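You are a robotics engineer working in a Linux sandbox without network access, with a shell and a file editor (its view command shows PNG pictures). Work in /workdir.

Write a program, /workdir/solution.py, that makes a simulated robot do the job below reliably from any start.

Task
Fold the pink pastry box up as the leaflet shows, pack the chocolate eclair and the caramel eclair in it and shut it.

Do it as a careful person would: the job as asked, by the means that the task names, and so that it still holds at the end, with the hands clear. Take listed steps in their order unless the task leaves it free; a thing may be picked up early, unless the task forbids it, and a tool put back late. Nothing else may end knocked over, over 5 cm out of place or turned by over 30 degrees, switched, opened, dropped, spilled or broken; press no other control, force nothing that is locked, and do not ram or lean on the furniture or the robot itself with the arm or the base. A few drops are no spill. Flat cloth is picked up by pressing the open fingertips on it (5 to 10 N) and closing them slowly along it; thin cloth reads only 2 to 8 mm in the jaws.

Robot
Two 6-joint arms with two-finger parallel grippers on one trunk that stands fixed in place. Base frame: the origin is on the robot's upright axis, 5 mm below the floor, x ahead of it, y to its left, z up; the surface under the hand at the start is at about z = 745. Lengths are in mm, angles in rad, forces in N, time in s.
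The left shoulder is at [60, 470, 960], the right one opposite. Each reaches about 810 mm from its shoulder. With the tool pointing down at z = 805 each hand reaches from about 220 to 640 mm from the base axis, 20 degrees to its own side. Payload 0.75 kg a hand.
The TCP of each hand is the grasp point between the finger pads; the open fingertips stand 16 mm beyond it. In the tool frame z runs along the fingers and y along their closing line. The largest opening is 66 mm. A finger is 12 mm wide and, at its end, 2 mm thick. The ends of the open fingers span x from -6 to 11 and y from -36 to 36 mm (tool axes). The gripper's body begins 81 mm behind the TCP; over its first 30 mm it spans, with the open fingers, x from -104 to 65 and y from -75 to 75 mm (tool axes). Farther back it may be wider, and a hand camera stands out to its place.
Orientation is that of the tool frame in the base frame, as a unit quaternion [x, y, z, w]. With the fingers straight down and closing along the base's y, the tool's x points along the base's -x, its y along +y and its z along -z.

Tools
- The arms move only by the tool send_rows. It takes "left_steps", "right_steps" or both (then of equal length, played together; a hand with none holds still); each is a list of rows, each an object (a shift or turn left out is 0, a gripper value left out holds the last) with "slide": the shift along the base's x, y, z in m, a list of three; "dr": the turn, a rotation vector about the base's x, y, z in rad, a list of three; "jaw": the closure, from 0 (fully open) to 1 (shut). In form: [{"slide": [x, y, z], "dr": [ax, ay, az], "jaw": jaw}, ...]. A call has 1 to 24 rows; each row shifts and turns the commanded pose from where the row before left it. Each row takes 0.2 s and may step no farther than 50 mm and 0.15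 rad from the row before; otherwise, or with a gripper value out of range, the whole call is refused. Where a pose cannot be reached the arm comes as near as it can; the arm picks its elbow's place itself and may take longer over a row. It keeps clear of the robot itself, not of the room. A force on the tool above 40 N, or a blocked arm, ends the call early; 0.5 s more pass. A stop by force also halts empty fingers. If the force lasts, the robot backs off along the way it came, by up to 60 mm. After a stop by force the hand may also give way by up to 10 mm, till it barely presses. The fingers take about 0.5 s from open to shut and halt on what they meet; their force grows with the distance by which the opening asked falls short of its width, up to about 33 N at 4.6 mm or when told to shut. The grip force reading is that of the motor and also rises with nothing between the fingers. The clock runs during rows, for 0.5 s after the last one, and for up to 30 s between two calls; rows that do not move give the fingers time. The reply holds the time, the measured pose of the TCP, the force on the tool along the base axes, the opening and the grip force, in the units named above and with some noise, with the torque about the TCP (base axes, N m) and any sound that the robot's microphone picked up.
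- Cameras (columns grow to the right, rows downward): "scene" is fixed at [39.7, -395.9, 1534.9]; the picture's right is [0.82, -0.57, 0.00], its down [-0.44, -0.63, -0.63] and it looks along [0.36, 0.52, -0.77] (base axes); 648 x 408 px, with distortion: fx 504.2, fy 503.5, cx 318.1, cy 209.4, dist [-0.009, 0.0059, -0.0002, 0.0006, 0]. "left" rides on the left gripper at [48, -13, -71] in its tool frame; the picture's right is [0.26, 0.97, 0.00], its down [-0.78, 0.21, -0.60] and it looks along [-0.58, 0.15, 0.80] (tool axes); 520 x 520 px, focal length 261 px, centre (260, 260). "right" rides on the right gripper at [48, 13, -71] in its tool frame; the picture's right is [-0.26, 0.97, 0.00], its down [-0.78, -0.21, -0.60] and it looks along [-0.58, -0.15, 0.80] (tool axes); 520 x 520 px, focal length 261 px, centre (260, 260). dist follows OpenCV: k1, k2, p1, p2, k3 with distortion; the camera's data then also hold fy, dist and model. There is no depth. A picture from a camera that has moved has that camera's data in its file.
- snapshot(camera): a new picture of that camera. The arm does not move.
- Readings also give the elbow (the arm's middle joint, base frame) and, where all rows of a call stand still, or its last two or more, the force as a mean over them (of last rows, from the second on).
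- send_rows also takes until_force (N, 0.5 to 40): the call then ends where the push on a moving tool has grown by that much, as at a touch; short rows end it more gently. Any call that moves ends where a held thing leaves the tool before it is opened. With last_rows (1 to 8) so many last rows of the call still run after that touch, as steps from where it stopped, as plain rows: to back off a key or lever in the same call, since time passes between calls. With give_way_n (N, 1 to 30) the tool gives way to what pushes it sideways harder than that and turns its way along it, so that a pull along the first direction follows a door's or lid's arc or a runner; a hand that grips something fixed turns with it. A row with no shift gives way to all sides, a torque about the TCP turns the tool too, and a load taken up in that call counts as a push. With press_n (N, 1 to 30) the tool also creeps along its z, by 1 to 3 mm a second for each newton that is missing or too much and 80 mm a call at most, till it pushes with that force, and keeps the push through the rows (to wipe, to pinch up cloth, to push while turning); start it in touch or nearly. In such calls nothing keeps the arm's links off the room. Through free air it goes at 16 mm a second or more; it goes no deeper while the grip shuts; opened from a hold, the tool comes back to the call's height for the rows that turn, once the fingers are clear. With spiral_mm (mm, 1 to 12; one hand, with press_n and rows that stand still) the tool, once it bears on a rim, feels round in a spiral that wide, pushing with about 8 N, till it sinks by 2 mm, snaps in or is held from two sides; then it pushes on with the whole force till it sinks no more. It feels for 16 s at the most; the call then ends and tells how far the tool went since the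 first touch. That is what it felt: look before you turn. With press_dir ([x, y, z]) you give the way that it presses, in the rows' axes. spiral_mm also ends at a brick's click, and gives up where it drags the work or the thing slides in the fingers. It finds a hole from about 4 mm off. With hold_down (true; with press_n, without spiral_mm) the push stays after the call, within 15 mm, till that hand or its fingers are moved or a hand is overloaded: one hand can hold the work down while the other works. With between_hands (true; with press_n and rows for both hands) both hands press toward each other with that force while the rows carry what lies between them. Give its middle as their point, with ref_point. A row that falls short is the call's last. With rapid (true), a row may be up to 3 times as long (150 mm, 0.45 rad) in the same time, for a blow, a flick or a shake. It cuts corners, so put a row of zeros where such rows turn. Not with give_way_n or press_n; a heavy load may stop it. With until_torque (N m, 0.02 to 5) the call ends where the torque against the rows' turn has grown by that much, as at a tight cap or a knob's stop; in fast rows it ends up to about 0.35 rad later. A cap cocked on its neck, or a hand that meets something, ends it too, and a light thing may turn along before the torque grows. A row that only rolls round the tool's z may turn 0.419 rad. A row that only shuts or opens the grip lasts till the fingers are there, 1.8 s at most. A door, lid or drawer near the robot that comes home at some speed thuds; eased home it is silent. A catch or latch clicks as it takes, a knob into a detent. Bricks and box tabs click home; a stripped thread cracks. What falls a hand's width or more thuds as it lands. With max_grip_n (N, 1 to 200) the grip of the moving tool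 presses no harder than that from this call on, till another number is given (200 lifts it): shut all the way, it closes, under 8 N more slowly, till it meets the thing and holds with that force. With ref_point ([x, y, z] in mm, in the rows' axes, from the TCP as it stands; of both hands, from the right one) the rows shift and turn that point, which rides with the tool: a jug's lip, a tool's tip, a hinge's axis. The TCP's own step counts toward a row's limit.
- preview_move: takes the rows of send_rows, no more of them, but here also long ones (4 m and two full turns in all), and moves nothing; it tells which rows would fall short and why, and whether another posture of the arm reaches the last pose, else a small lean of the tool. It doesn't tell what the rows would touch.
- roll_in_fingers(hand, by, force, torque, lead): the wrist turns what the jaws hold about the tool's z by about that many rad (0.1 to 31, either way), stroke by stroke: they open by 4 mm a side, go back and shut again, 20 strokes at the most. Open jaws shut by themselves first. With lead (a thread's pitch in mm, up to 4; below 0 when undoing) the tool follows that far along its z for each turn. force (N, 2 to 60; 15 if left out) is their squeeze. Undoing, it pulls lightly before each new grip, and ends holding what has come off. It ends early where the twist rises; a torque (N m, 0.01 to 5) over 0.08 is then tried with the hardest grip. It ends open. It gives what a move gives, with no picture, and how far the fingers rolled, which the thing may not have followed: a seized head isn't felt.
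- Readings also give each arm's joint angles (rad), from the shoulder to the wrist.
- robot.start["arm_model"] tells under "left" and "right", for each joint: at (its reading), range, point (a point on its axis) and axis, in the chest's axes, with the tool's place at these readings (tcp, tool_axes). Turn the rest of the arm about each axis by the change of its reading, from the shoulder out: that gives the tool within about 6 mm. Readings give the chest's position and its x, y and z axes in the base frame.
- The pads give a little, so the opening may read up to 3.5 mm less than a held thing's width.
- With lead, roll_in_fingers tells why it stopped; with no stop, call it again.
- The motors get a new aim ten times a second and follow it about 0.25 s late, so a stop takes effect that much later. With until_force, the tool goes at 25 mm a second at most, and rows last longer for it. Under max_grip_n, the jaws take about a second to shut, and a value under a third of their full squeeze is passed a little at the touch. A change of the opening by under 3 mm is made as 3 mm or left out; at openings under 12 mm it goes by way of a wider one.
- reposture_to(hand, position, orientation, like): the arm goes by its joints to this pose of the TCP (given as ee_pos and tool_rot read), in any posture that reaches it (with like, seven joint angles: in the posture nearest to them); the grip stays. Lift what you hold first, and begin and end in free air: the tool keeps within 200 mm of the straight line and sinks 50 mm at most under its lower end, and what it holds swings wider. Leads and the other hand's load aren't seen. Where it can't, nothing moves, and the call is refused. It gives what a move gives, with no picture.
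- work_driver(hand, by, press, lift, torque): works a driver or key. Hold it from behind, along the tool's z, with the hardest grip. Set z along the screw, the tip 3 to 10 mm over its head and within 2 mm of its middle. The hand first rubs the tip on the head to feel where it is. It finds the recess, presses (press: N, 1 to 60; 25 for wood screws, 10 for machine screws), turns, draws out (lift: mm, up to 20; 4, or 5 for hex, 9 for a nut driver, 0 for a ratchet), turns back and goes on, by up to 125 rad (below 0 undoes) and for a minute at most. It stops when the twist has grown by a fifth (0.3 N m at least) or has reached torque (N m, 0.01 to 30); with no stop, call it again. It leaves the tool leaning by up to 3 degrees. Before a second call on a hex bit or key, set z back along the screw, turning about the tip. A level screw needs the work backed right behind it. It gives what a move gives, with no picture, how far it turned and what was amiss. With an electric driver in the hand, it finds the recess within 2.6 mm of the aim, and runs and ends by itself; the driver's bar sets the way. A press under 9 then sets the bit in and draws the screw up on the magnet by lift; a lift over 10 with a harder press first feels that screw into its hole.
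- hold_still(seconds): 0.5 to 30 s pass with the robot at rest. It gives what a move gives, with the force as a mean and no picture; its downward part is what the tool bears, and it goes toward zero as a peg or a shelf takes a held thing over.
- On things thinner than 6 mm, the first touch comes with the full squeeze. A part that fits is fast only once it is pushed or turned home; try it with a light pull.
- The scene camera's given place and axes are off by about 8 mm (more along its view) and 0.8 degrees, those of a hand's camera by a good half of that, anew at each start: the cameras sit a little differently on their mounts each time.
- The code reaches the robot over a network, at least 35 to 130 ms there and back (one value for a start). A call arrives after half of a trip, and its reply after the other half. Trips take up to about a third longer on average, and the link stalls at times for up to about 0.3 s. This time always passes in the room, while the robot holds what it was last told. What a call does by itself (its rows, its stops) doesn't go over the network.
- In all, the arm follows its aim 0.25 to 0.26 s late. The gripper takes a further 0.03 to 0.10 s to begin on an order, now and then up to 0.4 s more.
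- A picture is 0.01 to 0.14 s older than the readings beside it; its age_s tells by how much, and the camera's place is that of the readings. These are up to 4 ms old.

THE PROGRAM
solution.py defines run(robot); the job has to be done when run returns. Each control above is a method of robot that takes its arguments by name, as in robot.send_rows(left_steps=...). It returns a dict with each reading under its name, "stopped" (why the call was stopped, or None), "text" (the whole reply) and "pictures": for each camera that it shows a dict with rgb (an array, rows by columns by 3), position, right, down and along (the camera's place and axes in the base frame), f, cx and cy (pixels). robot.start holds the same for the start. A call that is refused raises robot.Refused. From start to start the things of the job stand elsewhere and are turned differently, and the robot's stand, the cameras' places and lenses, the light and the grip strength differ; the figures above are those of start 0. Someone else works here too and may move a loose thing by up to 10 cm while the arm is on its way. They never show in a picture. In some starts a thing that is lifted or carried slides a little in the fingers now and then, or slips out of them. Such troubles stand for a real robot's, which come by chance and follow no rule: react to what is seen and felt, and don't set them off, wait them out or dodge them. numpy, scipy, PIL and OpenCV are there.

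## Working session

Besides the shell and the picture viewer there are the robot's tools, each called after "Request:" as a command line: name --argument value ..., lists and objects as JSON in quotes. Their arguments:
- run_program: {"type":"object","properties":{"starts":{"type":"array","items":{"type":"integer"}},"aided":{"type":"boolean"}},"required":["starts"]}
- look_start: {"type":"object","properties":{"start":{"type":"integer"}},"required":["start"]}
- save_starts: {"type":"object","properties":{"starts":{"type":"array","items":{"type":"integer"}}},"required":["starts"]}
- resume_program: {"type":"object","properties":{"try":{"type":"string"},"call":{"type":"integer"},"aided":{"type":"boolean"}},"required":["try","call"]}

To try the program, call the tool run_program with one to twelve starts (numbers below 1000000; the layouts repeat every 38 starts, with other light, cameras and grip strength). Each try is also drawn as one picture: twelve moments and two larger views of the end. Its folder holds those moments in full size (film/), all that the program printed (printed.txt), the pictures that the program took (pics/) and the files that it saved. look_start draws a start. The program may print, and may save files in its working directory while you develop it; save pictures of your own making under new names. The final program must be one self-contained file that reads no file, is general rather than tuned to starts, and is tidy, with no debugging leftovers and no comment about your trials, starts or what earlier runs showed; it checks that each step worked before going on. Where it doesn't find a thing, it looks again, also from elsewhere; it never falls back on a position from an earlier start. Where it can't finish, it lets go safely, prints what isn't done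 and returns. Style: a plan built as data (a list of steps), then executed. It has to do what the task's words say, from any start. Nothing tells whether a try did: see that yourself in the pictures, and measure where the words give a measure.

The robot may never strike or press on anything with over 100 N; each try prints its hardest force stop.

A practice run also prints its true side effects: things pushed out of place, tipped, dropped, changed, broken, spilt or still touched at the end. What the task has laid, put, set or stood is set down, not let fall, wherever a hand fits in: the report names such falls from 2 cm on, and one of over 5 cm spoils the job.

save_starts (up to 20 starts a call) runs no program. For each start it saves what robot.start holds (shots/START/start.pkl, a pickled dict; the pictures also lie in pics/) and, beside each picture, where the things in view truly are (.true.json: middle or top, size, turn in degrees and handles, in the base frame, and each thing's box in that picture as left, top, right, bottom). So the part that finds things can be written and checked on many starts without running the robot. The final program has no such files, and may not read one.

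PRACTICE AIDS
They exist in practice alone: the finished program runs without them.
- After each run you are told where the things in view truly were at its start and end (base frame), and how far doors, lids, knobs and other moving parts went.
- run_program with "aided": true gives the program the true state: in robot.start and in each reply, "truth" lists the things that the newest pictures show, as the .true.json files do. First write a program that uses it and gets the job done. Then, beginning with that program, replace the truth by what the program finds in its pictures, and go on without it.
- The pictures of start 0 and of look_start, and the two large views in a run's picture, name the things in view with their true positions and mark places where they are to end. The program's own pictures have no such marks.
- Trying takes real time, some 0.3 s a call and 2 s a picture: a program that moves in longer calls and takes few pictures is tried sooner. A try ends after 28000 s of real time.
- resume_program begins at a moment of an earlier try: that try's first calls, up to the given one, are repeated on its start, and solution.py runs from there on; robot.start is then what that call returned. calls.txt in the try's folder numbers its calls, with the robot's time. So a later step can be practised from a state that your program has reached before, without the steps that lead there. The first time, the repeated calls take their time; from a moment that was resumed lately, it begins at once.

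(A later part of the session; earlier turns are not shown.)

```bash
cd /workdir && cat src/h_arrange.py src/j_pack.py src/k_plan.py hook.py dev.py ideal.py feas.py solution.py
```

```text
# ---------------------------------------------------------------- making room

def outline(*names):
    return EDGE_POINTS[np.isin(EDGE_PANEL, [NAMES.index(name) for name in names])][::6] * (1, 1, 0)


Stage = namedtuple("Stage", "footprint overhead stations")
Stage.__doc__ = "What a stage of the job needs free on the table and above it, and the places (x, y, degrees) that suit both arms."
STAGES = {
    "flat": Stage(outline(*NAMES), vec((-190, 225, 0), (-110, 225, 0)),
                  ((345, 60, -82), (335, 88, -82), (360, 85, -89), (318, 60, -80), (355, 20, -82), (320, 20, -80), (320, -20, -80))),
    "walls": Stage(np.vstack([outline(*(name for name in NAMES if "lid" not in lineage(name))), block((240,), (-60, -20, 20), (0,))]),
                   block((-170, 0, 170), (135,), (0,)),
                   ((395, 50, -90), (395, 95, -92), (400, 135, -94), (395, 0, -88), (378, 50, -90), (378, 0, -90))),
    "packing": Stage(sheet((200, 140), 20), block((-120, 120), (110,), (0,)), ((360, 0, -90), (345, 20, -90))),
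    "wings": Stage(sheet((200, 140), 20), block((-120, 120), (150,), (0,)), ((352, 0, -90),)),
    "lid": Stage(sheet((200, 140), 20), block((-120, 120), (150,), (0,)), ((380, 0, -91), (392, 25, -98))),
}
BALANCE = vec(0, 40, 0)


def off_tray(tray, points):
    return (np.abs(apply(inv(tray), points)[..., :2]) - TRAY[0] / 2).max(-1)


def shortfall(room, needed):
    return np.maximum(needed - room, 0).max(-1)


class Arranger(Hands):
    """Finds places at which both arms can work on the box, and slides the tray and the blank accordingly."""

    def __init__(self, robot):
        super().__init__(robot)
        self.places = {}
        self.tray_moved = np.zeros(3)

    def choose_places(self):
        """Chooses the box's place for each stage; gives the shift of the tray that makes room for them all."""
        shifts = block(np.arange(-160, 161, 10), np.arange(-260, 101, 10), (0,))
        rim, middles = apply(self.tray, sheet(TRAY, 45)) + shifts[:, None], self.tray[:3, 3] + shifts
        blank, length = apply(self.place, STAGES["flat"].footprint), np.linalg.norm(shifts, axis=1)
        cost = length + 80 * (length > 0) + 20 * (
            shortfall(self.table.inside(rim), -8) + shortfall(self.table.clear(rim), 10)
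            + np.max([shortfall(off_tray(self.tray, blank - part * shifts[:, None]), 8 * part) for part in (0.3, 0.6, 1)], 0)
            + np.maximum(np.linalg.norm((middles - shoulder(RIGHT))[:, :2], axis=1) - 535, 0) + np.maximum(300 - middles[:, 0], 0))
        options = {}
        for name, stage in STAGES.items():
            places = [pose((x, y, self.height), rot_z(np.radians(yaw))) for x, y, yaw in stage.stations]
            options[name] = places, np.array([12 * rank + 20 * (
                shortfall(off_tray(self.tray, apply(T, stage.footprint) - shifts[:, None]), 15)
                + 2 * shortfall(self.table.clear(apply(T, np.vstack([stage.footprint, stage.overhead]))), 8)
                + shortfall(self.table.inside(apply(T, sheet((130, 70), 200))), 0)) for rank, T in enumerate(places)])
            cost += options[name][1].min(0)
        self.places = {name: places[costs[:, cost.argmin()].argmin()] for name, (places, costs) in options.items()}
        return shifts[cost.argmin()]

    def can_reach(self, hand, T, gap):
        """Whether a hand gets to a pose with its body clear of the robot's stand and of the leaflet."""
        body = hand_parts(hand, T, gap)[2:]
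        return (any(0.55 < q[2] < 2.75 for q in self.rig.arms[hand].postures(T, 0.15)) and STAND.distance(points_of(body)).min() > 10
                and distance_to(body, self.table.fence(self.height)).min(initial=99) > 10)

    def slide_tray(self, by):
        """Pinches the tray's rim where the fingers stay farthest from the eclairs, and slides it."""
        eclairs = np.vstack([np.zeros((1, 3))] + [apply(T, sheet(ECLAIR, 8)) for T in self.eclairs.values()])
        grips = []
        for quarter, along, tilt, camera in block(range(4), (0, -30, 30), (5, 20, 35, -12), (-1, 1)):
            T = self.tray @ pose(R=rot_z(quarter * np.pi / 2)) @ pose((TRAY[int(quarter) % 2] / 2 - 1, along, 5), tool(180, tilt, (0, camera, 0)))
            room = min(distance_to(hand_parts(RIGHT, T, 26), eclairs).min(), 14)
            grips.append((abs(tilt - 12) + abs(along) / 3 - 5 * room + 10 * T[:3, 0] @ unit(T[:3, 3] - shoulder(RIGHT)), T))
        grip = next((T for _, T in sorted(grips, key=lambda grip: grip[0])
                     if self.can_reach(RIGHT, T, 26) and self.can_reach(RIGHT, pose(by) @ T, 26)), None)
        if grip is None:
            raise Failure("the tray's rim is out of reach")
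        end = pose(by) @ grip
        self.travel(RIGHT, pose(45 * UP) @ grip, 26, [grip, end])
        self.rig.trace({RIGHT: [Key(pose(10 * UP) @ grip), Key(grip, None, -2 * UP), Key(grip, 0, -UP)]}, 30)
        self.check_grip(RIGHT, "tray")
        self.rig.trace({RIGHT: [Key(end, None, -UP)]}, 50)
        self.rig.trace({RIGHT: [Key(end, 20), Key(pose(45 * UP) @ end)]}, 50)
        self.tray = pose(by) @ self.tray

    def move_tray(self, wanted):
        """Slides the tray by what wanted() asks for, until that is next to nothing."""
        for _ in range(3):
            by, before = wanted(), self.tray[:3, 3]
            if np.linalg.norm(by) < 15:
                return
            self.slide_tray(by)
            self.look_at_tray()
            self.tray_moved += self.tray[:3, 3] - before
        raise Failure("the tray does not follow the hand")

    def make_room(self):
        self.look_at_tray()
        self.move_tray(self.choose_places)

    def return_tray(self):
        if np.linalg.norm(self.tray_moved) > 15:
            self.look_at_tray()
            self.clear_way()
            self.move_tray(lambda: -self.tray_moved)

    def clear_way(self):
        """Pushes the shut box along until it is out of the tray's way home."""
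        way, R = [pose(-part * self.tray_moved) @ self.tray for part in (0.5, 1)], inward(RIGHT, 40, -UP)
        for _ in range(5):
            need = next((d for d in range(0, 250, 10)
                         if all(off_tray(T, apply(self.place, sheet((170, 110), 15) - (d, 0, 0))).min() > 10 for T in way)), 250)
            if not need:
                return
            stroke = min(need + 10, 90)
            self.reach(RIGHT, pose((100, 0, 70), R), 60)
            self.go(RIGHT, *(at((x, 0, z), R) for x, z in ((100, 22), (88 - stroke, 22), (105 - stroke, 25), (105 - stroke, 80))), speed=40)
            self.place = self.place @ pose((-stroke, 0, 0))
            self.look(*HANDS, spread=10, anew=True)
        raise Failure("the box stays in the tray's way")

    def next_stop(self, goal):
        """The end of one stroke on the blank's cheapest way to a place, round the tray and the leaflet."""
        shape, steps, home = (21, 33, 36), vec(20, 20, np.pi / 18), (7, 12, 0)
        origin = goal @ pose(BALANCE)
        points = STAGES["flat"].footprint[::2] - BALANCE
        shifts = block(np.arange(shape[0]) - home[0], np.arange(shape[1]) - home[1], (0,)) * 20
        cost = np.zeros(shape)
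        for k in range(shape[2]):
            moved = apply(slid(origin, 0, 0, k * steps[2]), points) + shifts[:, None]
            cost[..., k] = (shortfall(off_tray(self.tray, moved), 15) + shortfall(self.table.clear(moved), 15) + shortfall(moved[..., 0], 160) / 4
                            + shortfall(self.table.inside(moved.mean(1, keepdims=True)), 70)).reshape(shape[:2]) / 3
        moves = block(*[(-1, 0, 1)] * 3).astype(int)
        lengths, to_go = np.linalg.norm(moves, axis=1), np.full(shape, 1e6)
        for _ in range(50):
            to_go = grey_erosion(to_go, structure=-lengths.reshape(3, 3, 3), mode="wrap") + cost
            to_go[home], to_go[[0, -1]], to_go[:, [0, -1]] = 0, 1e6, 1e6
        cell = (difference(self.place @ pose(BALANCE), origin)[[0, 1, 5]] / steps).round().astype(int) + home
        for _ in range(3):
            cell += moves[(to_go[tuple(((cell + moves) % shape).T)] + 0.99 * lengths).argmin()]
        return slid(origin, *(cell - home) * steps) @ pose(-BALANCE)

    def footholds(self, hand, stop):
        """Spots well inside the blank on which a hand can press all along a stroke, each with the tool's axes."""
        for spot in [(x, 0, 0) for x in range(-150, 151, 50)] + [(0, y, 0) for y in (-50, 60, 110, 160, 200)]:
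            ends = [apply(T, spot) for T in (self.place, stop)]
            for tilt, turn in ((30, 0), (42, 0), (15, 0), (25, -50), (5, 0)):
                R = rolled_tool(heading_to(hand, np.mean(ends, 0)) + turn * SIDE[hand], tilt, 0)
                if all(self.table.inside(p[None])[0] > 15 and self.can_reach(hand, pose(p + 5 * UP, R), 0) for p in ends):
                    yield vec(*spot), R
                    break

    def slide_blank(self):
        """Drags the flat blank under pressing fingertips: two of them steer it, one only draws it nearer."""
        for _ in range(16):
            off = difference(self.places["flat"], self.place)
            if np.linalg.norm(off[:2]) < 9 and abs(off[5]) < 0.045:
                return
            stop = self.next_stop(self.places["flat"])
            holds = {hand: list(self.footholds(hand, stop)) for hand in HANDS}
            choices = [(200 + np.linalg.norm(hold[0] - BALANCE), {hand: hold}) for hand in HANDS for hold in holds[hand]]
            choices += [(np.linalg.norm((a[0] + b[0]) / 2 - BALANCE) - min(np.linalg.norm(a[0] - b[0]), 220), {LEFT: a, RIGHT: b})
                        for a in holds[LEFT] for b in holds[RIGHT] if min(T[1, :3] @ (a[0] - b[0]) for T in (self.place, stop)) > 90]
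            way = [blend(self.place, stop, t) for t in (0, 0.4, 0.8, 1.15)]
            for _, choice in sorted(choices, key=lambda c: c[0]):
                tracks = {hand: [resting_on(*apply(T, spot + CARD * UP), R) for T in way] for hand, (spot, R) in choice.items()}
                if len(tracks) == 1 or all(hands_apart(*(hand_parts(hand, tracks[hand][i], 0) for hand in HANDS)) > 25 for i in (0, -1)):
                    break
            else:
                raise Failure("the flat box is out of reach")
            for hand in HANDS:
                self.stand_by(hand)
            for hand, poses in tracks.items():
                self.travel(hand, pose(15 * UP) @ poses[0], 0, poses)
            self.rig.trace({hand: [Key(poses[0]), *(Key(T, None, -6 * UP) for T in poses), Key(poses[-1]), Key(pose(30 * UP) @ poses[-1])]
                            for hand, poses in tracks.items()}, 50)
            self.rig.trace({hand: [Key(poses[-1] @ pose((0, 0, -120)), OPEN)] for hand, poses in tracks.items()}, 120)
            self.place = stop
            self.look(*HANDS, spread=15)
        raise Failure("the flat box does not follow the hands")


# ---------------------------------------------------------------- packing

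GENTLE = 4
PICK = pose((0, 0, 9 - ECLAIR[2] / 2), axes_from(-UP, (1, 0, 0)))


class Packer(Folder):
    """Takes the eclairs from the tray to the box."""

    def eclair_grip(self, kind):
        """The fingertips' pose round an eclair, with the camera on the shoulder's side."""
        T = self.eclairs[kind]
        return slid(T, 0, 0, np.pi * (T[:3, 0] @ (shoulder(RIGHT) - T[:3, 3]) < 0)) @ PICK

    def hover(self, kind):
        """Brings the open hand over an eclair, until a look from there shows it where it was expected."""
        for _ in range(5):
            if kind not in self.eclairs:
                self.eclairs[kind] = self.locate_eclair(kind)
            self.travel(RIGHT, pose(65 * UP) @ self.eclair_grip(kind))
            before = self.eclairs.pop(kind)
            found = find_eclair([self.view(RIGHT)], kind, before, 50)
            if found is not None:
                self.eclairs[kind] = found
                if np.linalg.norm(difference(found, before)[:3]) < 8 and abs(found[:3, 0] @ before[:3, 1]) < 0.15:
                    return
        raise Failure(f"the {kind} eclair cannot be made out")

    def carry_eclair(self, kind, *poses, speed):
        self.rig.trace({RIGHT: [Key(T) for T in poses]}, speed)
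        if not 22 < self.rig.gap(RIGHT) < 42:
            self.holding[RIGHT] = None
            raise Failure(f"the {kind} eclair is not in the fingers")

    def pack(self, kind, y, lean, above):
        """Lays an eclair across the floor at y; the hand leans toward the front by so many degrees to clear the lid."""
        if np.abs(difference(self.place, self.places["packing"]) * WEIGHTS).max() > 15:
            self.hold_front(LEFT, 15)
            self.carry(LEFT, self.places["packing"])
        self.let_go(LEFT)
        self.look(*HANDS, spread=8, anew=True)
        self.hover(kind)
        grip = self.eclair_grip(kind)
        self.rig.trace({RIGHT: [Key(pose(35 * UP) @ grip, 56), Key(grip)]}, 50)
        self.rig.grip(RIGHT, 0, GENTLE)
        self.rig.wait(0.6)
        del self.eclairs[kind]
        self.carry_eclair(kind, pose(35 * UP) @ grip, speed=60)
        laid = self.place @ pose((0, y, CARD + ECLAIR[2] / 2))
        end = self.place @ pose((0, y, CARD + 9 + above), rot((np.radians(lean), 0, 0)) @ PICK[:3, :3])
        over, near = end @ pose((0, 0, -70)), end @ pose((0, 0, -20))
        beside = self.place @ pose((150, -20, 80), PICK[:3, :3])
        self.carry_eclair(kind, beside, self.place @ pose((0, -20, 80), PICK[:3, :3]), over, speed=120)
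        self.carry_eclair(kind, near, speed=50)
        self.carry_eclair(kind, end, speed=25)
        self.rig.grip(RIGHT, self.rig.gap(RIGHT) + 6, GENTLE)
        self.rig.wait(0.6)
        self.rig.trace({RIGHT: [Key(near), Key(over), Key(self.place @ pose((0, -15, 95), PICK[:3, :3]))]}, 50)
        self.rig.grip(RIGHT, OPEN, 200)
        if find_eclair([self.view(RIGHT)], kind, laid, 24) is None:
            raise Failure(f"the {kind} eclair does not lie in the box")


# ---------------------------------------------------------------- the plan

Step = namedtuple("Step", "name action arguments", defaults=((),))
ATTEMPTS = 3
PLAN = [
    Step("find the flat box", Packer.find_blank),
    Step("calibrate the arms on it", Packer.survey, (VANTAGES[0],)),
    Step("find the tray and the free part of the table", Packer.map_table),
    Step("make room between the arms", Packer.make_room),
    Step("slide the flat box between the arms", Packer.slide_blank),
    Step("calibrate the arms there", Packer.survey, (VANTAGES[1],)),
    Step("fold up the back wall", Packer.raise_back),
    Step("fold up the front wall", Packer.raise_front),
    Step("fold in the right back ear", Packer.fold_ear, (RIGHT, "back")),
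    Step("fold in the right front ear", Packer.fold_ear, (RIGHT, "front")),
    Step("fold in the left front ear", Packer.fold_ear, (LEFT, "front")),
    Step("fold in the left back ear", Packer.fold_ear, (LEFT, "back")),
    Step("set the back wall upright", Packer.straighten_back, (LEFT,)),
    Step("fold and lock the left side", Packer.fold_side, (LEFT,)),
    Step("fold and lock the right side", Packer.fold_side, (RIGHT,)),
    Step("pack the chocolate eclair", Packer.pack, ("chocolate", 26, 20, 5)),
    Step("pack the caramel eclair", Packer.pack, ("caramel", -12, 0, 4)),
    Step("fold the lid's left wing", Packer.fold_wing, (LEFT,)),
    Step("fold the lid's right wing", Packer.fold_wing, (RIGHT,)),
    Step("fold the tuck flap", Packer.fold_flap),
    Step("lower the lid", Packer.swing_lid),
    Step("press the lid shut", Packer.press_lid),
    Step("put the tray back", Packer.return_tray),
    Step("take the hands away", Packer.withdraw),
]


def attempt(packer, action, *arguments):
    """Runs an action, which checks its own result; gives what went wrong, or None."""
    try:
        action(packer, *arguments)
    except (Failure, packer.robot.Refused) as trouble:
        return trouble


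def run(robot):
    packer = Packer(robot)
    for number, step in enumerate(PLAN):
        for _ in range(ATTEMPTS):
            trouble = attempt(packer, step.action, *step.arguments)
            if trouble is None:
                break
            print(f"Could not {step.name}: {trouble}.")
            attempt(packer, Packer.withdraw)
            if packer.table:
                attempt(packer, Packer.look, *HANDS)
        else:
            print("Not done: " + "; ".join(step.name for step in PLAN[number:]) + ".")
            return
LOG=[]
def pr(*a): print(' '.join(' '.join(map(str,a)).split()).replace('. ',' ').replace('.]',']').replace('[ ','['))
_shoot=Bench.shoot
def shoot(b,c):
    s=_shoot(b,c); LOG.append(('shot',s)); return s
Bench.shoot=shoot
def state(b): return {k:v for k,v in vars(b).items() if k not in('robot','rig')},{h:dict(vars(a)) for h,a in b.rig.arms.items()}
def restore(st):
    b=Bench(type('R',(),{'start':pickle.load(open('/workdir/shots/0/start.pkl','rb'))})); vars(b).update(st[0])
    for h in HANDS: vars(b.rig.arms[h]).update(st[1][h])
    return b
# dev helpers: loads the source parts, adds logging and truth
import glob,pickle,sys,os,time,json
for _f in sorted(glob.glob('/workdir/src/*.py')): exec(compile(open(_f).read(),_f,'exec'))
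np.set_printoptions(suppress=True,linewidth=200,precision=2)
deg=np.radians
exec(open('/workdir/hook.py').read())
# kinematic dry run without robot or vision
from dev import *
class IRig(Rig):
    quick=True
    def joints(s,h): return s.aim[h] if hasattr(s,'aim') else Rig.joints(s,h)
    def gap(s,h): return s.opening[h]
    def anchor(s,h): pass
    def grip(s,h,g,n): s.opening[h]=30 if n==GENTLE and g==0 else g
    def wait(s,t): pass
    def play(s,paths):
        n=len(next(iter(paths.values())))
        for i in range(n):
            for h,p in paths.items():
                s.jump=max(s.jump,np.abs(p[i][0]-s.aim[h]).max()); s.aim[h],s.opening[h],s.force[h]=p[i]
            if i%3==0 or i==n-1:
                P={h:hand_parts(h,s.goal(h),s.opening[h]) for h in HANDS}; body=np.vstack([points_of(P[h][2:]) for h in paths])
                c=vec(99 if s.quick else hands_apart(*P.values()),STAND.distance(body).min(),body[:,2].min()-735)
                if c.min()<5 and not s.quick:
                    import traceback; w=' '.join(f'{f.name}:{f.lineno}' for f in traceback.extract_stack()[-7:-1] if f.name not in('go','together','trace','<module>','travel','swing','reach'))
                    s.warn[w]=np.minimum(s.warn.get(w,99),c).round()
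                s.low=np.minimum(s.low,c)
    def travel(s,h,q,gap,*a):
        if not s.quick: return Rig.travel(s,h,q,gap,*a)
        s.aim[h]=q; s.play({h:[(q,gap,np.zeros(3))]})
START=pickle.load(open('/workdir/shots/36/start.pkl','rb'))
def spot(x,y,a): return pose((x,y,735),rot_z(deg(a)))
class Ideal(Packer):
    def __init__(s,place,angles={},quick=True,**places):
        R=type('R',(),{'start':START}); super().__init__(R); g=s.rig=IRig(R); g.quick=True; g.low=vec(99,99,99); g.jump=0; g.warn={}
        s.place=place; s.angles.update(angles); s.places={**dict.fromkeys(('walls','packing','wings','lid'),place),**places}
        for h in HANDS: s.stand_by(h)
        g.quick=quick
    def glance(s,*a,**k): return True
    def peer(s,*a): return s.rig.quick or super().peer(*a)
    def check_grip(s,*a): pass
UPB={'back':85,'lid':-24}; ERECT={**UPB,'back':89,'front':89,**{f'{h} {n}':90 for h in HANDS for n in('front ear','back ear','outer','top','inner')}}
def walls(b):
    b.raise_front(); b.fold_ear(RIGHT,'back'); b.fold_ear(RIGHT,'front'); b.fold_ear(LEFT,'front'); b.fold_ear(LEFT,'back'); b.angles['back']=75; b.straighten_back(LEFT); b.fold_side(LEFT); b.fold_side(RIGHT)
def wings(b): b.fold_wing(LEFT); b.fold_wing(RIGHT); b.let_go(RIGHT)
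def lid(b): b.fold_flap(); b.swing_lid(); b.press_lid()
PH={'back':(lambda b:b.raise_back(),{}),'walls':(walls,UPB),'wings':(wings,ERECT),'lid':(lid,{**ERECT,'left wing':100,'right wing':100,'lid':-10})}
if __name__=='__main__':
    for n,p in(('back',(350,100,-80)),('walls',(395,50,-90)),('wings',(352,0,-90)),('lid',(378,0,-90))):
        b=Ideal(spot(*p),PH[n][1],False,walls=spot(395,50,-90)); t=time.time()
        try: PH[n][0](b)
        except Failure as e: import traceback; print(e,[f'{f.name}:{f.lineno}' for f in traceback.extract_tb(e.__traceback__)][1:-2])
        pr(n,b.rig.low,round(b.rig.jump,2),round(time.time()-t),b.rig.warn)
import os; os.environ['OPENBLAS_NUM_THREADS']='1'
from ideal import *
Ideal.obstacles=lambda s,h:None
for n in sys.argv[1:]:
    print(n,'rows x=430..310, cols y=210..-60 step 30, yaw -60..-110')
    for x in range(430,309,-20):
        o=''
        for a in range(-60,-111,-10):
            for y in range(210,-61,-30):
                b=Ideal(spot(x,y,a),PH[n][1])
                try: PH[n][0](b); o+='#' if b.rig.low[1]>6 else 's'
                except Failure as e: o+='l' if 'left' in str(e) else 'r'
            o+=' '
        print(x,o,flush=True)
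import sys; sys.path.insert(0,'/workdir')
from dev import *
def run(robot):
  sys.stdout=open('out.txt','w',buffering=1); b=Bench(robot); print('go')
  try:
    b.find_blank(); pr(b.place[:3,3],np.degrees(yaw_of(b.place)))
    for V in VANTAGES:
      try: b.survey(V)
      except Failure as e: print(e)
      pr(b.rig.reply['time_s'],b.place[:3,3],np.degrees(yaw_of(b.place)),[len(s[1]) for s in b.surveys],*[a.offsets*1000 for a in b.rig.arms.values()]); LOG.append(('state',state(b)))
    for t,v in(((450,-150,745),(0,10,0,200)),((450,-300,745),(0,15,0,220)),((350,-350,745),(60,15,0,220)),((450,-250,745),(0,10,-90,200))):
      if b.peer(RIGHT,vec(*t),*v): b.shoot(RIGHT)
    b.shoot('scene')
  finally: pickle.dump(LOG,open('log.pkl','wb'))
```

```bash
cd /workdir && cat src/i_fold.py
```

```text
# ---------------------------------------------------------------- folding

class Folder(Arranger):
    """The folds of the leaflet. Card springs back by about two fifths, so each crease is folded well past its place."""

    def require(self, name, low, high):
        if not low <= self.angles[name] <= high:
            raise Failure(f"the {name} crease stands at {self.angles[name]:.0f} degrees")

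    def pry(self, hand, crease, y, length, push, lift, angle, aside=0, later=()):
        """Raises a flat panel by friction: one finger pushes on its cut edge and rises on an arc."""
        out, R = vec(-SIDE[hand], 0, 0), inward(hand, 12, FRONTWARD)

        def key(radius, z, force=(0, 0, 0)):
            return finger_at(out * (crease + radius) + (0, y, z), R, out, OPEN, force)

        def arc(angles):
            return [key(length * cos(a), level + length * sin(a), (0, aside, 0) - push * (out * cos(a) + UP * sin(a))
                        + lift * min(1, 0.3 + a / 20) * (UP * cos(a) - out * sin(a))) for a in angles]

        self.reach(hand, key(length + 8, 70).T, OPEN, later)
        self.look(hand)
        self.reach(hand, key(length + 8, 20).T, OPEN, later)
        self.go(hand, key(length + 7, 7), key(length + 5, 0, -2 * UP), speed=35)
        level = self.sinking(hand)
        self.go(hand, key(length, level, (0, aside, -2) - push * out), speed=10)
        self.go(hand, *arc(np.degrees(vec(2, 4, 6, 8) / length)), speed=10)
        if angle:
            self.go(hand, *arc(np.arange(np.degrees(12 / length), angle + 1, 4)), speed=40)
        self.go(hand, key(length + 8, 1 + 0.6 * max(8, length * sin(angle))), speed=30, rows=3)

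    def pry_up(self, name, *how):
        """Pries until the panel's edge stays high enough for a finger to slip under it."""
        crease, y, length, push, *rest = how
        for more in (0, 2, 4):
            if self.angles[name] > 12:
                return
            self.pry(LEFT, crease, y, length, push + more, *rest)
            self.expect(12, {name: 14})
            self.shift(LEFT, (-10, 0, 60), speed=100)
            self.look(LEFT)
        self.require(name, 12, 70)

    def grip_wing(self):
        """Takes the lid by its left wing."""
        later = [Key(self.wing_grip(back, 0, 45 - 0.4 * back)) for back in range(20, 141, 20)]
        if self.angles["back"] < 15:
            if self.angles["left wing"] <= 12:
                self.pin_down(RIGHT, 45, 155, tool(150, 42, (1, -1, 0)))
                self.pry_up("left wing", 71.9, 165, 45.8, 9, 3, 45)
            self.pin_down(RIGHT, 60, -22, tool(140, 50, (1, -1, 0)))
            self.look(LEFT)
            R = inward(LEFT, 50, FRONTWARD)
            first, *under = (finger_at(vec(x, 165, z), R, -UP, 40) for x, z in ((-135, 22), (-125, 7), (-92, 5)))
            self.reach(LEFT, first.T, 40, later)
            self.go(LEFT, *under)
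            self.angles["left wing"] = 45
        else:
            self.pin_down(RIGHT, 60, -22, tool(140, 50, (1, -1, 0)))
            self.reach(LEFT, self.wing_grip() @ pose((0, 0, -50)), 40, later)
            self.go(LEFT, Key(self.wing_grip()))
        self.go(LEFT, Key(self.wing_grip(), 0), rows=6)
        self.check_grip(LEFT, "wing")

    def wing_grip(self, *angles):
        """The left hand's pose on the wing, for angles of the back wall, the lid and the wing."""
        return self.frame("left wing", **dict(zip(("back", "lid", "left wing"), angles))) @ pose((-85, 168, CARD / 2), inward(LEFT, 90, FRONTWARD))

    def raise_back(self):
        """Rolls the lid over the floor, presses the back wall down on it and bends the lid out of the way."""
        def pressing(angle, off, force=(0, 0, 0), R=tool(205, 38, FRONTWARD)):
            return at(apply(self.frame("back", back=angle), (20, 98, -off)), R, None, force)

        self.grip_wing()
        start = vec(*(self.angles[name] for name in ("back", "lid", "left wing")))
        self.expect(30, {"back": 60, "lid": 0, "left wing": 10})
        self.go(LEFT, *(Key(self.wing_grip(*angles)) for angles in np.linspace(start, (110, 0, -12), 12)), Key(self.wing_grip(120, 0, -12)))
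        self.check_grip(LEFT, "wing")
        self.holding[RIGHT], T = None, self.here(RIGHT)
        self.go(RIGHT, Key(T), Key(pose(10 * UP) @ T), at((150, -10, 40), T[:3, :3]), at((175, -5, 70), T[:3, :3]), speed=120)
        self.go(LEFT, Key(self.wing_grip(130, 0, -12), None, -UP), Key(self.wing_grip(140, 0, -12), None, -2 * UP))
        self.angles["back"] = 135
        self.reach(RIGHT, pose((130, 30, 110), tool(205, 38, FRONTWARD)), 0, [pressing(155, 3), pressing(100, 4, R=tool(210, 55, FRONTWARD))])
        self.angles["back"] = 80
        self.go(RIGHT, pressing(135, 25), pressing(136, 3), speed=80)
        self.together({RIGHT: [pressing(angle, 3, (0, -4, -force)) for angle, force in ((143, 8), (149, 12), (155, 13))],
                       LEFT: [Key(self.wing_grip(*angles)) for angles in ((143, -5, -12), (149, -28, -10), (155, -56, -4))]}, 40)
        self.rig.wait(5)
        self.together({RIGHT: [pressing(145, 3, (0, -3, -8)), pressing(135, 3, (0, -2, -3)),
                               pressing(120, 4, (0, -1, -1), tool(210, 45, FRONTWARD)), pressing(100, 4, R=tool(210, 55, FRONTWARD))],
                       LEFT: [Key(self.wing_grip(back, lid, 0)) for back, lid in ((145, -38), (135, -30), (120, -28), (100, -28))]}, 50)
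        self.shift(RIGHT, (150, 30, 20), speed=120)
        self.expect(12, {"back": 85, "lid": -24, "left wing": 8, "right wing": 0, "left back ear": -15, "right back ear": -15})
        self.check_grip(LEFT, "wing")
        self.place = self.places["walls"]
        self.go(LEFT, Key(self.wing_grip(90, -26, 5)))
        self.shift(LEFT, gap=40)
        self.shift(LEFT, (-55, 0, 0))
        self.look(*HANDS, spread=10, anew=True)
        self.require("back", 70, 100)

    def raise_front(self):
        """Slips a finger under the front wall by way of its ear, rolls the wall up and keeps hold of it."""
        R = inward(LEFT, 55, FRONTWARD)

        def rolled(angle):
            radius = np.interp(angle, (20, 90), (38, 33))
            axes = inward(LEFT, np.interp(angle, (10, 90), (55, 45)), FRONTWARD) @ rot_z(np.interp(angle, (10, 90), (0, -np.pi / 2)))
            normal = vec(0, sin(angle), cos(angle))
            return finger_at(apply(self.frame("front", front=angle), (-62, -51.5 - radius, 0)), axes, -normal, 40, 4 * normal)

        self.pin_down(RIGHT, 30, -15, rolled_tool(170, 41, -90))
        if self.angles["front"] < 15:
            self.pry_up("left front ear", 80, -72, 47.3, 7, 1.5, 46, 1)
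            self.reach(LEFT, finger_at(vec(-140, -88, 20), R, -UP, 40).T, 40, [rolled(20), rolled(90)])
            self.go(LEFT, *(finger_at(vec(x, -88, z), R, -UP, 40) for x, z in ((-132, 6), (-92, 5))))
            self.go(LEFT, finger_at(vec(-84, -88, 7), R, -UP, 40, (1, 0, 1.5)), finger_at(vec(-66, -88, 9), R, -UP, 40, (2, 0, 3)), speed=30)
        else:
            entry = rolled(max(self.angles["front"] - 15, 10))
            self.reach(LEFT, pose((-80, 0, 0)) @ entry.T, 40, [entry, rolled(90)])
            self.go(LEFT, Key(entry.T))
        start = max(self.angles["front"], 20)
        self.expect(25, {"front": 45, "left front ear": 10})
        self.go(LEFT, *(rolled(angle) for angle in np.linspace(start, 90, 8)), speed=50)
        self.go(LEFT, at((-62, -51.5, 34.5), rolled(90).T[:3, :3], 0, (0, 2, 0)), rows=6)
        self.holding[LEFT] = "front"
        self.shift(LEFT, force=-6 * UP, rows=3)
        self.check_grip(LEFT, "front wall")
        self.let_go(RIGHT)
        self.expect(6, {"front": 88})
        self.look(RIGHT, anew=True)
        self.require("front", 75, 100)

    def steady(self, hand):
        """Has the other hand hold the front wall, and frees this one."""
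        other = OTHER[hand]
        if self.holding[other] != "front" or self.holding[hand]:
            self.hold_front(other, 15 if self.angles[other + " outer"] > 60 else 24)
            self.let_go(hand)
            self.expect(6, {"front": 88})
            self.look(hand, anew=True)

    def fold_ear(self, hand, wall):
        """Sweeps an ear round with the shut fingers."""
        s, name = -SIDE[hand], f"{hand} {wall} ear"
        R = inward(hand, 42, (s, 0.5, -1)) if wall == "front" else tool(90 + 68 * s, 48, (0, 1, 0))

        def pushing(angle, force=0):
            angles = {**self.angles, name: angle}
            return Key(touching(name, angles, (s * 114, 84 if wall == "back" else -84), R), 0, force * folded(angles)[name][:3, 2])

        self.steady(hand)
        start = self.angles[name]
        ready = pushing(start - 15).T
        self.reach(hand, ready @ pose((0, 0, -30)), 0, [pushing(60), pushing(150)])
        self.go(hand, Key(ready), *(pushing(angle, 1.5) for angle in np.linspace(start + 15, 150, 10)))
        self.rig.wait(3)
        self.go(hand, *(pushing(angle) for angle in np.linspace(135, 60, 6)), speed=80)
        self.draw_back(hand, 35)
        self.expect(12, {name: 80, wall: self.angles[wall]})
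        self.look(hand, anew=True)
        self.require(name, 55, 105)

    def straighten_back(self, hand):
        """Pushes the back wall upright again by a wing; folding its ears makes it lean out."""
        R = inward(hand, 60, FRONTWARD)
        self.steady(hand)
        for beyond in (102, 108, 114):
            if self.angles["back"] > 84:
                break
            keys = [at(apply(self.frame(hand + " wing", back=angle), (-SIDE[hand] * 105, 168, -4)), R)
                    for angle in np.linspace(self.angles["back"] - 8, beyond, 6)]
            self.reach(hand, keys[0].T @ pose((0, 0, -40)), 0)
            self.go(hand, *keys)
            self.go(hand, *keys[4:1:-1])
            self.draw_back(hand, 45)
            self.expect(8, {"back": 85, "lid": self.angles["lid"], hand + " wing": self.angles[hand + " wing"]})
            self.look(hand, anew=True)
        self.require("back", 82, 97)

    def side_keys(self, hand, y, *stations):
        """A station: the finger (1 outer, -1 inner), its way out and up, the tilt, the opening, the push out and up."""
        out = vec(-SIDE[hand], 0, 0)
        return [finger_at(out * x + (0, y, z), rot((np.interp(x, (90, 150), (0.38, 0)), 0, 0)) @ inward(hand, tilt, FRONTWARD),
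                          finger * out, gap, outward * out + upward * UP) for finger, x, z, tilt, gap, outward, upward in stations]

    def raise_side(self, hand):
        """Lifts a side's far edge, gets a finger under it and rolls the outer wall upright."""
        def rolling(outer, inner=38):
            a = outer + inner
            return (1, 83.2 + 62 * cos(outer) + 20 * cos(a) + 2 * sin(a), 1.5 + 62 * sin(outer) + 20 * sin(a) - 2 * cos(a),
                    55, 50, -2 * sin(a), 2 * cos(a))

        def run(*stations, speed):
            self.go(hand, *self.side_keys(hand, -24, *stations), speed=speed)

        self.pry(hand, 144, -24, 54.1, 8, 2.3, 0, later=self.side_keys(hand, -15, rolling(15), rolling(90), (-1, 79, 16, 0, 0, 0, 0)))
        run((1, 205, 7, 25, 66, 0, 0), speed=50)
        run((1, 203, 0, 25, 66, 0, -2), speed=30)
        level = self.sinking(hand)
        run((1, 197.5, level, 25, 66, -7, -1), speed=10)
        run((1, 197, level + 8, 25, 66, -7, 1.5), speed=12)
        self.expect(30, {hand + " outer": 30, hand + " top": 20, hand + " inner": 20})
        run((1, 195, 20, 34, 66, -6, 2), (1, 187, 38, 50, 66, -3, 2), (1, 165, 45, 55, 58, -2, 1.5), speed=30)
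        self.go(hand, *self.side_keys(hand, -15, *(rolling(angle) for angle in range(30, 91, 15))), speed=50)

    def fold_side(self, hand):
        """Rolls a side over the ears, squeezes it together and pushes its tab into the slot in the floor."""
        def run(*stations, rows=1):
            self.go(hand, *self.side_keys(hand, -15, *stations), speed=50, rows=rows)

        self.steady(hand)
        self.raise_side(hand)
        run((1, 56, 77, 50, 40, -1, -3))
        run((1, 50, 77, 35, 0, -1, -2.5), (-1, 44, 77, 10, 0, -1, -2.5))
        run((-1, 44, 77, 10, 60, -1, -2.5))
        run((-1, 40, 60, 10, 60, 0, -2.5), (-1, 45, 42, 8, 50, 1, -2.5), (-1, 56, 27, 4, 35, 1.5, -2), rows=10)
        run((-1, 60, 18, 2, 30, 2, -1), (-1, 63, 15, 2, 24, 2, -1), rows=4)
        self.rig.sounds.clear()
        run((-1, 79, 16, 0, 0, 0, 0), rows=5)
        self.expect(30, {hand + " outer": 60, hand + " top": 50, hand + " inner": 55})
        self.check_grip(hand, "side wall", 3)
        self.rig.grip(hand, 0, 9)
        self.rig.wait(0.6)
        self.shift(hand, -2 * UP, force=-16 * UP, rows=4)
        self.shift(hand, -3 * UP, force=-18 * UP, rows=6)
        self.shift(hand, 2 * UP)
        self.rig.grip(hand, 30, 200)
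        self.shift(hand, (0, -15, 65))
        self.expect(8, {hand + " outer": 90, hand + " top": 90, hand + " inner": 90})
        ridge, R = vec(-SIDE[hand] * 78, -5, 60), self.here(hand)[:3, :3]
        self.go(hand, at(ridge + 15 * UP, R, 0))
        self.go(hand, at(ridge + 2 * UP, R), at(ridge, R, 0, -8 * UP), speed=30)
        self.go(hand, at(ridge, R), at(ridge + (0, -10, 30), R))
        self.expect(4, {"back": 89, "front": 89, f"{hand} front ear": 90, f"{hand} back ear": 90})
        self.look(hand, anew=True)
        self.require(hand + " outer", 82, 98)

    def twist(self, hand, name, spot, pointing, camera_side, angle):
        """Pinches a panel of the lid near its free edge and turns it about its crease."""
        def key(a, gap=0):
            return Key(self.frame(name, **{name: a}) @ pose((*spot, CARD / 2), axes_from((*pointing, 0), (*camera_side, 0))), gap)

        start, rest = self.angles[name], 0.56 * angle
        self.reach(hand, key(start).T @ pose((0, 0, -45)), 30, [key(a) for a in np.linspace(start, angle, 5)])
        self.go(hand, key(start, 30), key(start))
        self.check_grip(hand, name)
        self.expect(15, {name: rest})
        self.go(hand, *(key(a) for a in np.linspace(start, angle, 13)), speed=80)
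        self.rig.wait(3)
        self.go(hand, *(key(a) for a in np.linspace(angle, rest, 6)), key(rest, 20), speed=80)
        self.draw_back(hand, 40)
        self.look(hand, anew=True)

    def present_lid(self, hand, place):
        """Has the other hand hold the lid with the box at one of its places, and frees this one."""
        self.hold_lid(OTHER[hand])
        self.let_go(hand)
        self.stand_by(hand)
        self.carry(OTHER[hand], self.places[place])
        self.look(hand, spread=8, anew=True)

    def fold_wing(self, hand):
        s, name = -SIDE[hand], hand + " wing"
        self.present_lid(hand, "wings")
        if self.angles[name] < 55:
            self.twist(hand, name, (s * 105, 174), (-s * sin(25), -cos(25)), (s, 0), 128)
        self.require(name, 55, 125)
        self.hold_lid(hand)
        self.rig.wait(2)

    def fold_flap(self):
        self.present_lid(RIGHT, "lid")
        self.twist(RIGHT, "flap", (25, 242), (-cos(63), -sin(63)), (0, -1), 110)
        self.require("flap", 45, 85)

    def swing_lid(self):
        """Brings the lid down with the fingers astride its front corner, which keeps the flap bent to pass inside the front wall."""
        def astride(lid, flap, out, slant, gap, force):
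            R = axes_from((-cos(38), -sin(38) * cos(slant), sin(38) * sin(slant)), (-1, 0, 0))
            return Key(self.frame("lid", lid=lid) @ touching("flap", {"flap": flap}, (5, 206.1 + out), R, gap, np.sign(R[2, 1])), gap, -force * UP)

        if not self.holding[LEFT]:
            self.present_lid(RIGHT, "lid")
        lid, held = self.angles["lid"], inv(self.frame("lid")) @ self.here(LEFT)
        self.reach(RIGHT, astride(lid, 35, 42, 5, 54, 0).T, 54, [astride(a, 114, 35, 36, 45, 0) for a in (5, 70)])
        self.go(RIGHT, *(astride(lid, flap, 36, slant, 54, force) for flap, slant, force in ((55, 5, 0), (70, 10, 2), (85, 18, 2.5), (100, 28, 2.5))), speed=40)
        self.together({RIGHT: [astride(a, 100, 36, 28, 54, 2) for a in (-4, 5)], LEFT: [Key(self.frame("lid", lid=a) @ held) for a in (-4, 5)]}, 40)
        self.expect(8, {"lid": 5, "flap": 100})
        self.let_go(LEFT)
        self.go(LEFT, at((-160, -20, 150), tool(10, 62, UP)))
        self.glance()
        for lid in (15, 30, 45, 55, 62, 70):
            self.go(RIGHT, *(astride(a, 114, 35, 36, 45, 2.5) for a in (lid - 6, lid)), speed=50)
            self.expect(20, {"lid": 0.6 * lid, "flap": 70})
            if self.rig.lag(RIGHT) > 10:
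                raise Failure("the lid jams")
        self.shift(RIGHT, (0, -3, 50))
        self.expect(12, {"lid": 66, "flap": 100})
        self.look(LEFT)
        self.require("lid", 55, 95)

    def press_lid(self):
        R = inward(RIGHT, 35, UP)
        self.reach(RIGHT, pose((0, -30, 120), R), 0)
        self.go(RIGHT, *(at((0, -30, z), R, 0, -force * UP) for z, force in ((85, 4), (60, 4), (60, 12))), speed=25)
        self.rig.wait(3)
        self.go(RIGHT, at((0, -30, 60), R), at((0, -30, 110), R))
        self.expect(6, {"lid": 90, "flap": 90, "left wing": 95, "right wing": 95})
        self.look(*HANDS, anew=True)
        self.require("lid", 86, 96)
```

```bash
cd /workdir && pkill -f feas.py; cat old/dev.py; ls runs | tail -8; ls runs/$(ls runs | tail -1); cat last.sh mont.py lay.py; du -sh runs; df -h . | tail -1
```

```text
# dev helpers: loads the source parts, adds truth printing
import glob,pickle,sys,os,time
for _f in sorted(glob.glob('/workdir/src/*.py')): exec(compile(open(_f).read(),_f,'exec'))
np.set_printoptions(suppress=True,linewidth=200,precision=2)
deg=np.radians
SHORT={'front wall':'F','back wall':'B','lid':'lid','tuck flap':'flap'}
for _n in('left','right'): SHORT.update({_n+' front ear':_n[0]+'fe',_n+' back ear':_n[0]+'be',_n+' outer wall':_n[0]+'o',_n+' wall top':_n[0]+'t',_n+' inner wall':_n[0]+'i',_n+' lid wing':_n[0]+'w'})
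def tangles(r): return {SHORT[t['name'][16:]]:t['now'] for t in r.get('truth') or [] if t['name'][16:] in SHORT}
def tbox(r):
    for t in r.get('truth') or []:
        if t['name']=='pink pastry box': return t
SEEN={}
class Dev:
    def __init__(s,robot,st=None):
        if st is None:
            ids=pickle.load(open('/workdir/ids.pkl','rb')); st=min(ids,key=lambda k:np.abs(ids[k]-np.r_[robot.start['left_ee_pos'],robot.start['right_ee_pos']]).sum())
        s.st=st
        sys.stdout=open('out.txt','w',buffering=1)
        s.rig=Rig(robot); cal=pickle.load(open('/workdir/cal.pkl','rb')); s.B=cal[st]; s.log=[]
        for h in HANDS: vars(s.rig.arms[h]).update(cal[st,h])
    def resume(s,run):
        g=s.rig; C=pickle.load(open(f'/workdir/runs/{run}/calls.pkl','rb')); c=min(C,key=lambda c:abs(c[0]['time_s']-g.reply.get('time_s',1e9)))
        g.adrift=set(); g.reply=c[0]; g.command,g.aim,g.drag=map(dict,c[1:4])
        for e in C:
            if e[0]['time_s']<=c[0]['time_s']: ANG.update(e[5] if len(e)>5 else tnames(e[0]))
        if len(c)>4: g.force=dict(c[4])
        if hasattr(g.robot,'T'): g.robot.T=dict(g.command); g.robot.q=dict(g.aim)
        s.rebox()
    def show(s,tag='',hands=HANDS):
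        g=s.rig; r=g.reply; o=f"{tag} t={r['time_s']:.0f}"
        for h in ([hands] if isinstance(hands,str) else hands):
            p=(inv(s.B)@g.tip(h))[:3,3]; e=p-(inv(s.B)@g.goal(h))[:3,3]
            o+=f" {h[0]}{p.round(1)} e{e.round(1)} F{(s.B[:3,:3].T@r[h+'_ft_force']).round(0)} g{g.gap(h):.0f}"
        b=tbox(r)
        if b:
            v=np.r_[b['centre'],b['yaw'],b['tilt']]
            if np.abs(v-SEEN.get('box',0)).max()>1.5: SEEN['box']=v; o+=f" box{apply(inv(s.B),b['centre']).round(0)} {b['yaw']:.0f}/{b['tilt']:.0f}"
        for k,v in sorted(tangles(r).items()):
            if abs(v-SEEN.get(k,0))>2: SEEN[k]=v; o+=f' {k}={v:.0f}'
        print(' '.join(o.split()).replace('. ',' ').replace('.]',']').replace('[ ','['),*g.sounds); g.sounds=[]
    def snap(s,*cams):
        for c in cams or ('scene',):
            r=s.rig.robot.snapshot(camera=c); s.log.append((c,r['pictures'][c],{k:v for k,v in s.rig.reply.items() if k!='pictures'},r.get('truth')))
    def save(s): pickle.dump(s.log,open('log.pkl','wb')); pickle.dump(CALLS,open('calls.pkl','wb'))
    def T(s,p,R): return s.B@pose(p,R)
    def go(s,h,P,R,speed=60,gap=None,tag=None,F=(0,0,0),rows=1,counter=.6):
        P=np.atleast_2d(P); Rs=R if isinstance(R,list) else [R]*len(P); g=s.rig
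        F=np.atleast_2d(F)@s.B[:3,:3].T; tg={h:[s.T(p,r) for p,r in zip(P,Rs)]}; fs={h:F}; o=OTHER[h]
        if g.force[o][2]<-8 and (np.abs(F[:,:2]).max()>0 or np.abs(g.force[o][:2]).max()>0):
            tg[o]=[g.goal(o)]; fs[o]=np.c_[-counter*F[:,:2],np.full(len(F),g.force[o][2])]
        g.move(tg,speed,{h:gap},fs,rows)
        if tag is not None: s.show(tag,h)
    def swing(s,h,p,R,gap=None,wrist=0):
        s.rig.travel(h,s.T(p,R),s.rig.gap(h) if gap is None else gap,box_points(s.B,ANG),s.B[2,3],wrist)
    def hold(s,h,x,y,R,P=16,z=None,gap=0,on=3):
        z=on-points_of(hand_parts(h,pose(R=R),gap)[:2])[:,2].min()
        s.swing(h,(x,y,z+15),R,gap); s.go(h,(x,y,z),R,40); s.go(h,(x,y,z),R,F=(0,0,-P),rows=3,tag='hold')
    def unhold(s,h,up=20):
        T=inv(s.B)@s.rig.goal(h); s.go(h,T[:3,3],T[:3,:3],rows=2); s.go(h,T[:3,3]+(0,0,up),T[:3,:3])
    def rebox(s):
        b=tbox(s.rig.reply)
        if b: s.B=pose([*b['centre'][:2],s.B[2,3]],rot_z(deg(b['yaw'])))
_play=Rig.play
def play(g,paths,gaps=None,forces=None,**kw):
    n=max(map(len,paths.values())); c=[]
    for i in sorted({*range(0,n,2),n-1}):
        P={}
        for h in HANDS:
            gp=np.atleast_1d(g.gap(h) if (gaps or {}).get(h) is None else gaps[h])
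            P[h]=hand_parts(h,g.arms[h].tip(paths[h][min(i,len(paths[h])-1)] if h in paths else g.aim[h]),gp[min(i,len(gp)-1)])
        body=np.vstack([points_of(P[h][2:]) for h in HANDS])
        c.append((hands_apart(*P.values()),STAND.distance(body).min(),body[:,2].min()-getattr(g,'ztab',735)))
    c=np.min(c,0)
    if c.min()<6: print('  CLEAR hands/stand/table',c.round(0))
    _play(g,paths,gaps,forces,**kw)
Rig.play=play
_note=Rig.note
CALLS=[]; ANG={}
def tnames(r): return {t['name'][16:].replace(' wall top',' top').replace(' wall','').replace('lid wing','wing').replace('tuck ',''):t['now'] for t in r.get('truth') or [] if t['name'][16:] in SHORT}
def note(g,r):
    _note(g,r); ANG.update(tnames(r)); CALLS.append(({k:v for k,v in r.items() if k not in('pictures','text')},dict(g.command),dict(g.aim),dict(g.drag),dict(g.force),dict(ANG)))
    for k,v in r.items():
        if not k.startswith(('left_','right_','chest')) and 'allow a turn' not in k and k not in('stopped','text','time_s','truth','pictures','arm_model'): print('  REPLY',k,':',v)
Rig.note=note
def tool(az,tilt,x):
    "fingers point along azimuth az (deg, box frame), tilted from the vertical; x = rough direction of the camera side"
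    return axes_from((np.cos(deg(az))*np.sin(deg(tilt)),np.sin(deg(az))*np.sin(deg(tilt)),-np.cos(deg(tilt))),x)

def fin(p,R,back,gap):
    "tip position that puts the finger lying toward `back` at p"
    y=R[:,1]*np.sign(R[:,1]@back); return np.asarray(p,float)-y*gap/2

FACE={n:p.points for n,p in PANELS.items()}
def boxclear(h,T,gap,angles,skip=(),fingers=True):
    P=hand_parts(h,T,gap)[0 if fingers else 2:]
    out={n:distance_to(P,apply(F,FACE[n])).min()-1.5 for n,F in folded(angles).items() if n not in skip}
    n=min(out,key=out.get); return round(float(out[n]),1),n
def otool(az,tilt,roll): return tool(az,max(tilt,1e-3),(-np.cos(deg(az)),-np.sin(deg(az)),-.3))@rot_z(deg(roll))

def snug(h,name,ang,xy,R,gap,side):
    "tip position with the finger `side` (0: both) at flat point xy of the panel, just touching its outer face"
    F=folded(ang)[name]; n=F[:3,2]; p=apply(F,(*xy,0))-R[:,1]*side*gap/2; card=apply(F,PANELS[name].points-(0,0,1.5))
    lo,hi=-3,40
    for _ in range(9):
        m=(lo+hi)/2; P=[x for x,sd in zip(hand_parts(h,pose(p-n*m,R),gap),(-1,1)) if side in(0,sd)]
        q=apply(inv(F),points_of(P)); q[:,2]=np.minimum(q[:,2],1.5)
        if min(distance_to(P,card).min(),PANELS[name].solid.distance(q).min())<0: lo=m
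        else: hi=m
    return p-n*hi,n
def sweep(d,h,name,keys,Ft,side=0,speed=40,step=10,split=3,extra=lambda a:{},Fx=0,skip=()):
    "keys: (angle, xy, R, gap)"
    out=[]
    for (a0,x0,R0,g0),(a1,x1,R1,g1) in zip(keys,keys[1:]):
        for t in np.linspace(0,1,1+int(np.ceil(abs(a1-a0)/step)))[1:]:
            a=a0+(a1-a0)*t; R=blend(pose(R=R0),pose(R=R1),t)[:3,:3]; gp=g0+(g1-g0)*t; ang={**ANG,name:a,**extra(a)}
            p,n=snug(h,name,ang,np.array(x0)*(1-t)+np.array(x1)*t,R,gp,side); out.append((a,p,R,gp,n*Ft+vec(Fx,0,0)))
            c=boxclear(h,pose(p,R),gp,ang,(name,*skip))
            if c[0]<1: print('  CLEAR box',round(a),c)
    for I in np.array_split(range(len(out)),split):
        A,P,Rs,G,F=zip(*[out[i] for i in I]); n=len(d.rig.line(h,[d.T(p,R) for p,R in zip(P,Rs)],speed))
        d.go(h,P,list(Rs),speed,np.interp(np.linspace(0,len(G)-1,n),range(len(G)),G),f'{name} {A[-1]:.0f}',F)
def here(d,h): T=inv(d.B)@d.rig.goal(h); return T[:3,3],T[:3,:3]
def rel(d,h,dp,**k): p,R=here(d,h); d.go(h,p+dp,R,**k)
def assume(d,**k):
    if hasattr(d.rig.robot,'T'): ANG.update({n.replace('_',' '):v for n,v in k.items()})
052_start36
053_start36
054_start36
055_start36
056_start17
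056_start2
056_start28
056_start36
calls.txt
film
film.png
log.pkl
out.txt
pics
printed.txt
solution.py
ls -d /workdir/runs/* | tail -1
import sys,cv2,numpy as np
def mont(files,cols,out,scale=1.0,labels=None):
    ims=[cv2.imread(f) if isinstance(f,str) else f for f in files]
    ims=[cv2.resize(i,None,fx=scale,fy=scale,interpolation=cv2.INTER_AREA if scale<1 else cv2.INTER_CUBIC) for i in ims]
    h=max(i.shape[0] for i in ims);w=max(i.shape[1] for i in ims)
    rows=(len(ims)+cols-1)//cols
    M=np.zeros((rows*h,cols*w,3),np.uint8)
    for k,i in enumerate(ims):
        i=i.copy()
        if labels: cv2.putText(i,str(labels[k]),(5,20),0,0.6,(0,255,255),2)
        M[(k//cols)*h:(k//cols)*h+i.shape[0],(k%cols)*w:(k%cols)*w+i.shape[1]]=i
    cv2.imwrite(out,M)
if __name__=='__main__':
    import os
    mont(sys.argv[4:],int(sys.argv[2]),sys.argv[1],float(sys.argv[3]),[os.path.basename(f) for f in sys.argv[4:]])
import json,glob
from dev import *
def truth(s):
    T={}
    for f in glob.glob(f'/workdir/shots/{s}/pics/*.true.json'):
        for t in json.load(open(f))['things']: T[t['name']]=t
    return T
if __name__=='__main__':
    for k,t in truth(3).items():
        if 'pastry box ' not in k: print(t)
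    tiles=[]
    for s in range(40):
        im=np.full((190,250,3),255,np.uint8); tiles.append(im)
        if s>37: continue
        T=truth(s); px=lambda P:np.c_[125-np.atleast_2d(P)[:,1]*.21,200-np.atleast_2d(P)[:,0]*.21].round().astype(np.int32)
        b=T['pink pastry box']; B=pose(b['centre'],rot_z(deg(b['yaw'])))
        for n,p in PANELS.items(): cv2.fillPoly(im,[px(apply(B,np.c_[p.outline,np.zeros(len(p.outline))]))],(150,120,230) if n=='floor' else (200,190,250))
        for k,t in T.items():
            if 'pastry box' in k or 'goal' in k: continue
            w,h=np.array(t['size'][:2])/2; cv2.polylines(im,[px(apply(pose(t['centre'],rot_z(deg(t['yaw']))),[(-w,-h,0),(w,-h,0),(w,h,0),(-w,h,0)]))],True,(0,0,0))
        for y in(470,-470): cv2.circle(im,tuple(px([60,y])[0].tolist()),4,(255,0,0),-1)
        cv2.drawMarker(im,tuple(px([385,50])[0].tolist()),(0,160,0),0,8); cv2.putText(im,str(s),(3,15),0,.5,(0,0,200),1); cv2.rectangle(im,(0,0),(249,189),(180,180,180))
    cv2.imwrite('v/a.png',np.vstack([np.hstack(tiles[i:i+5]) for i in range(0,40,5)]))
1.1G	runs
/dev/vda        252G  2.7G   79G   4% /
```

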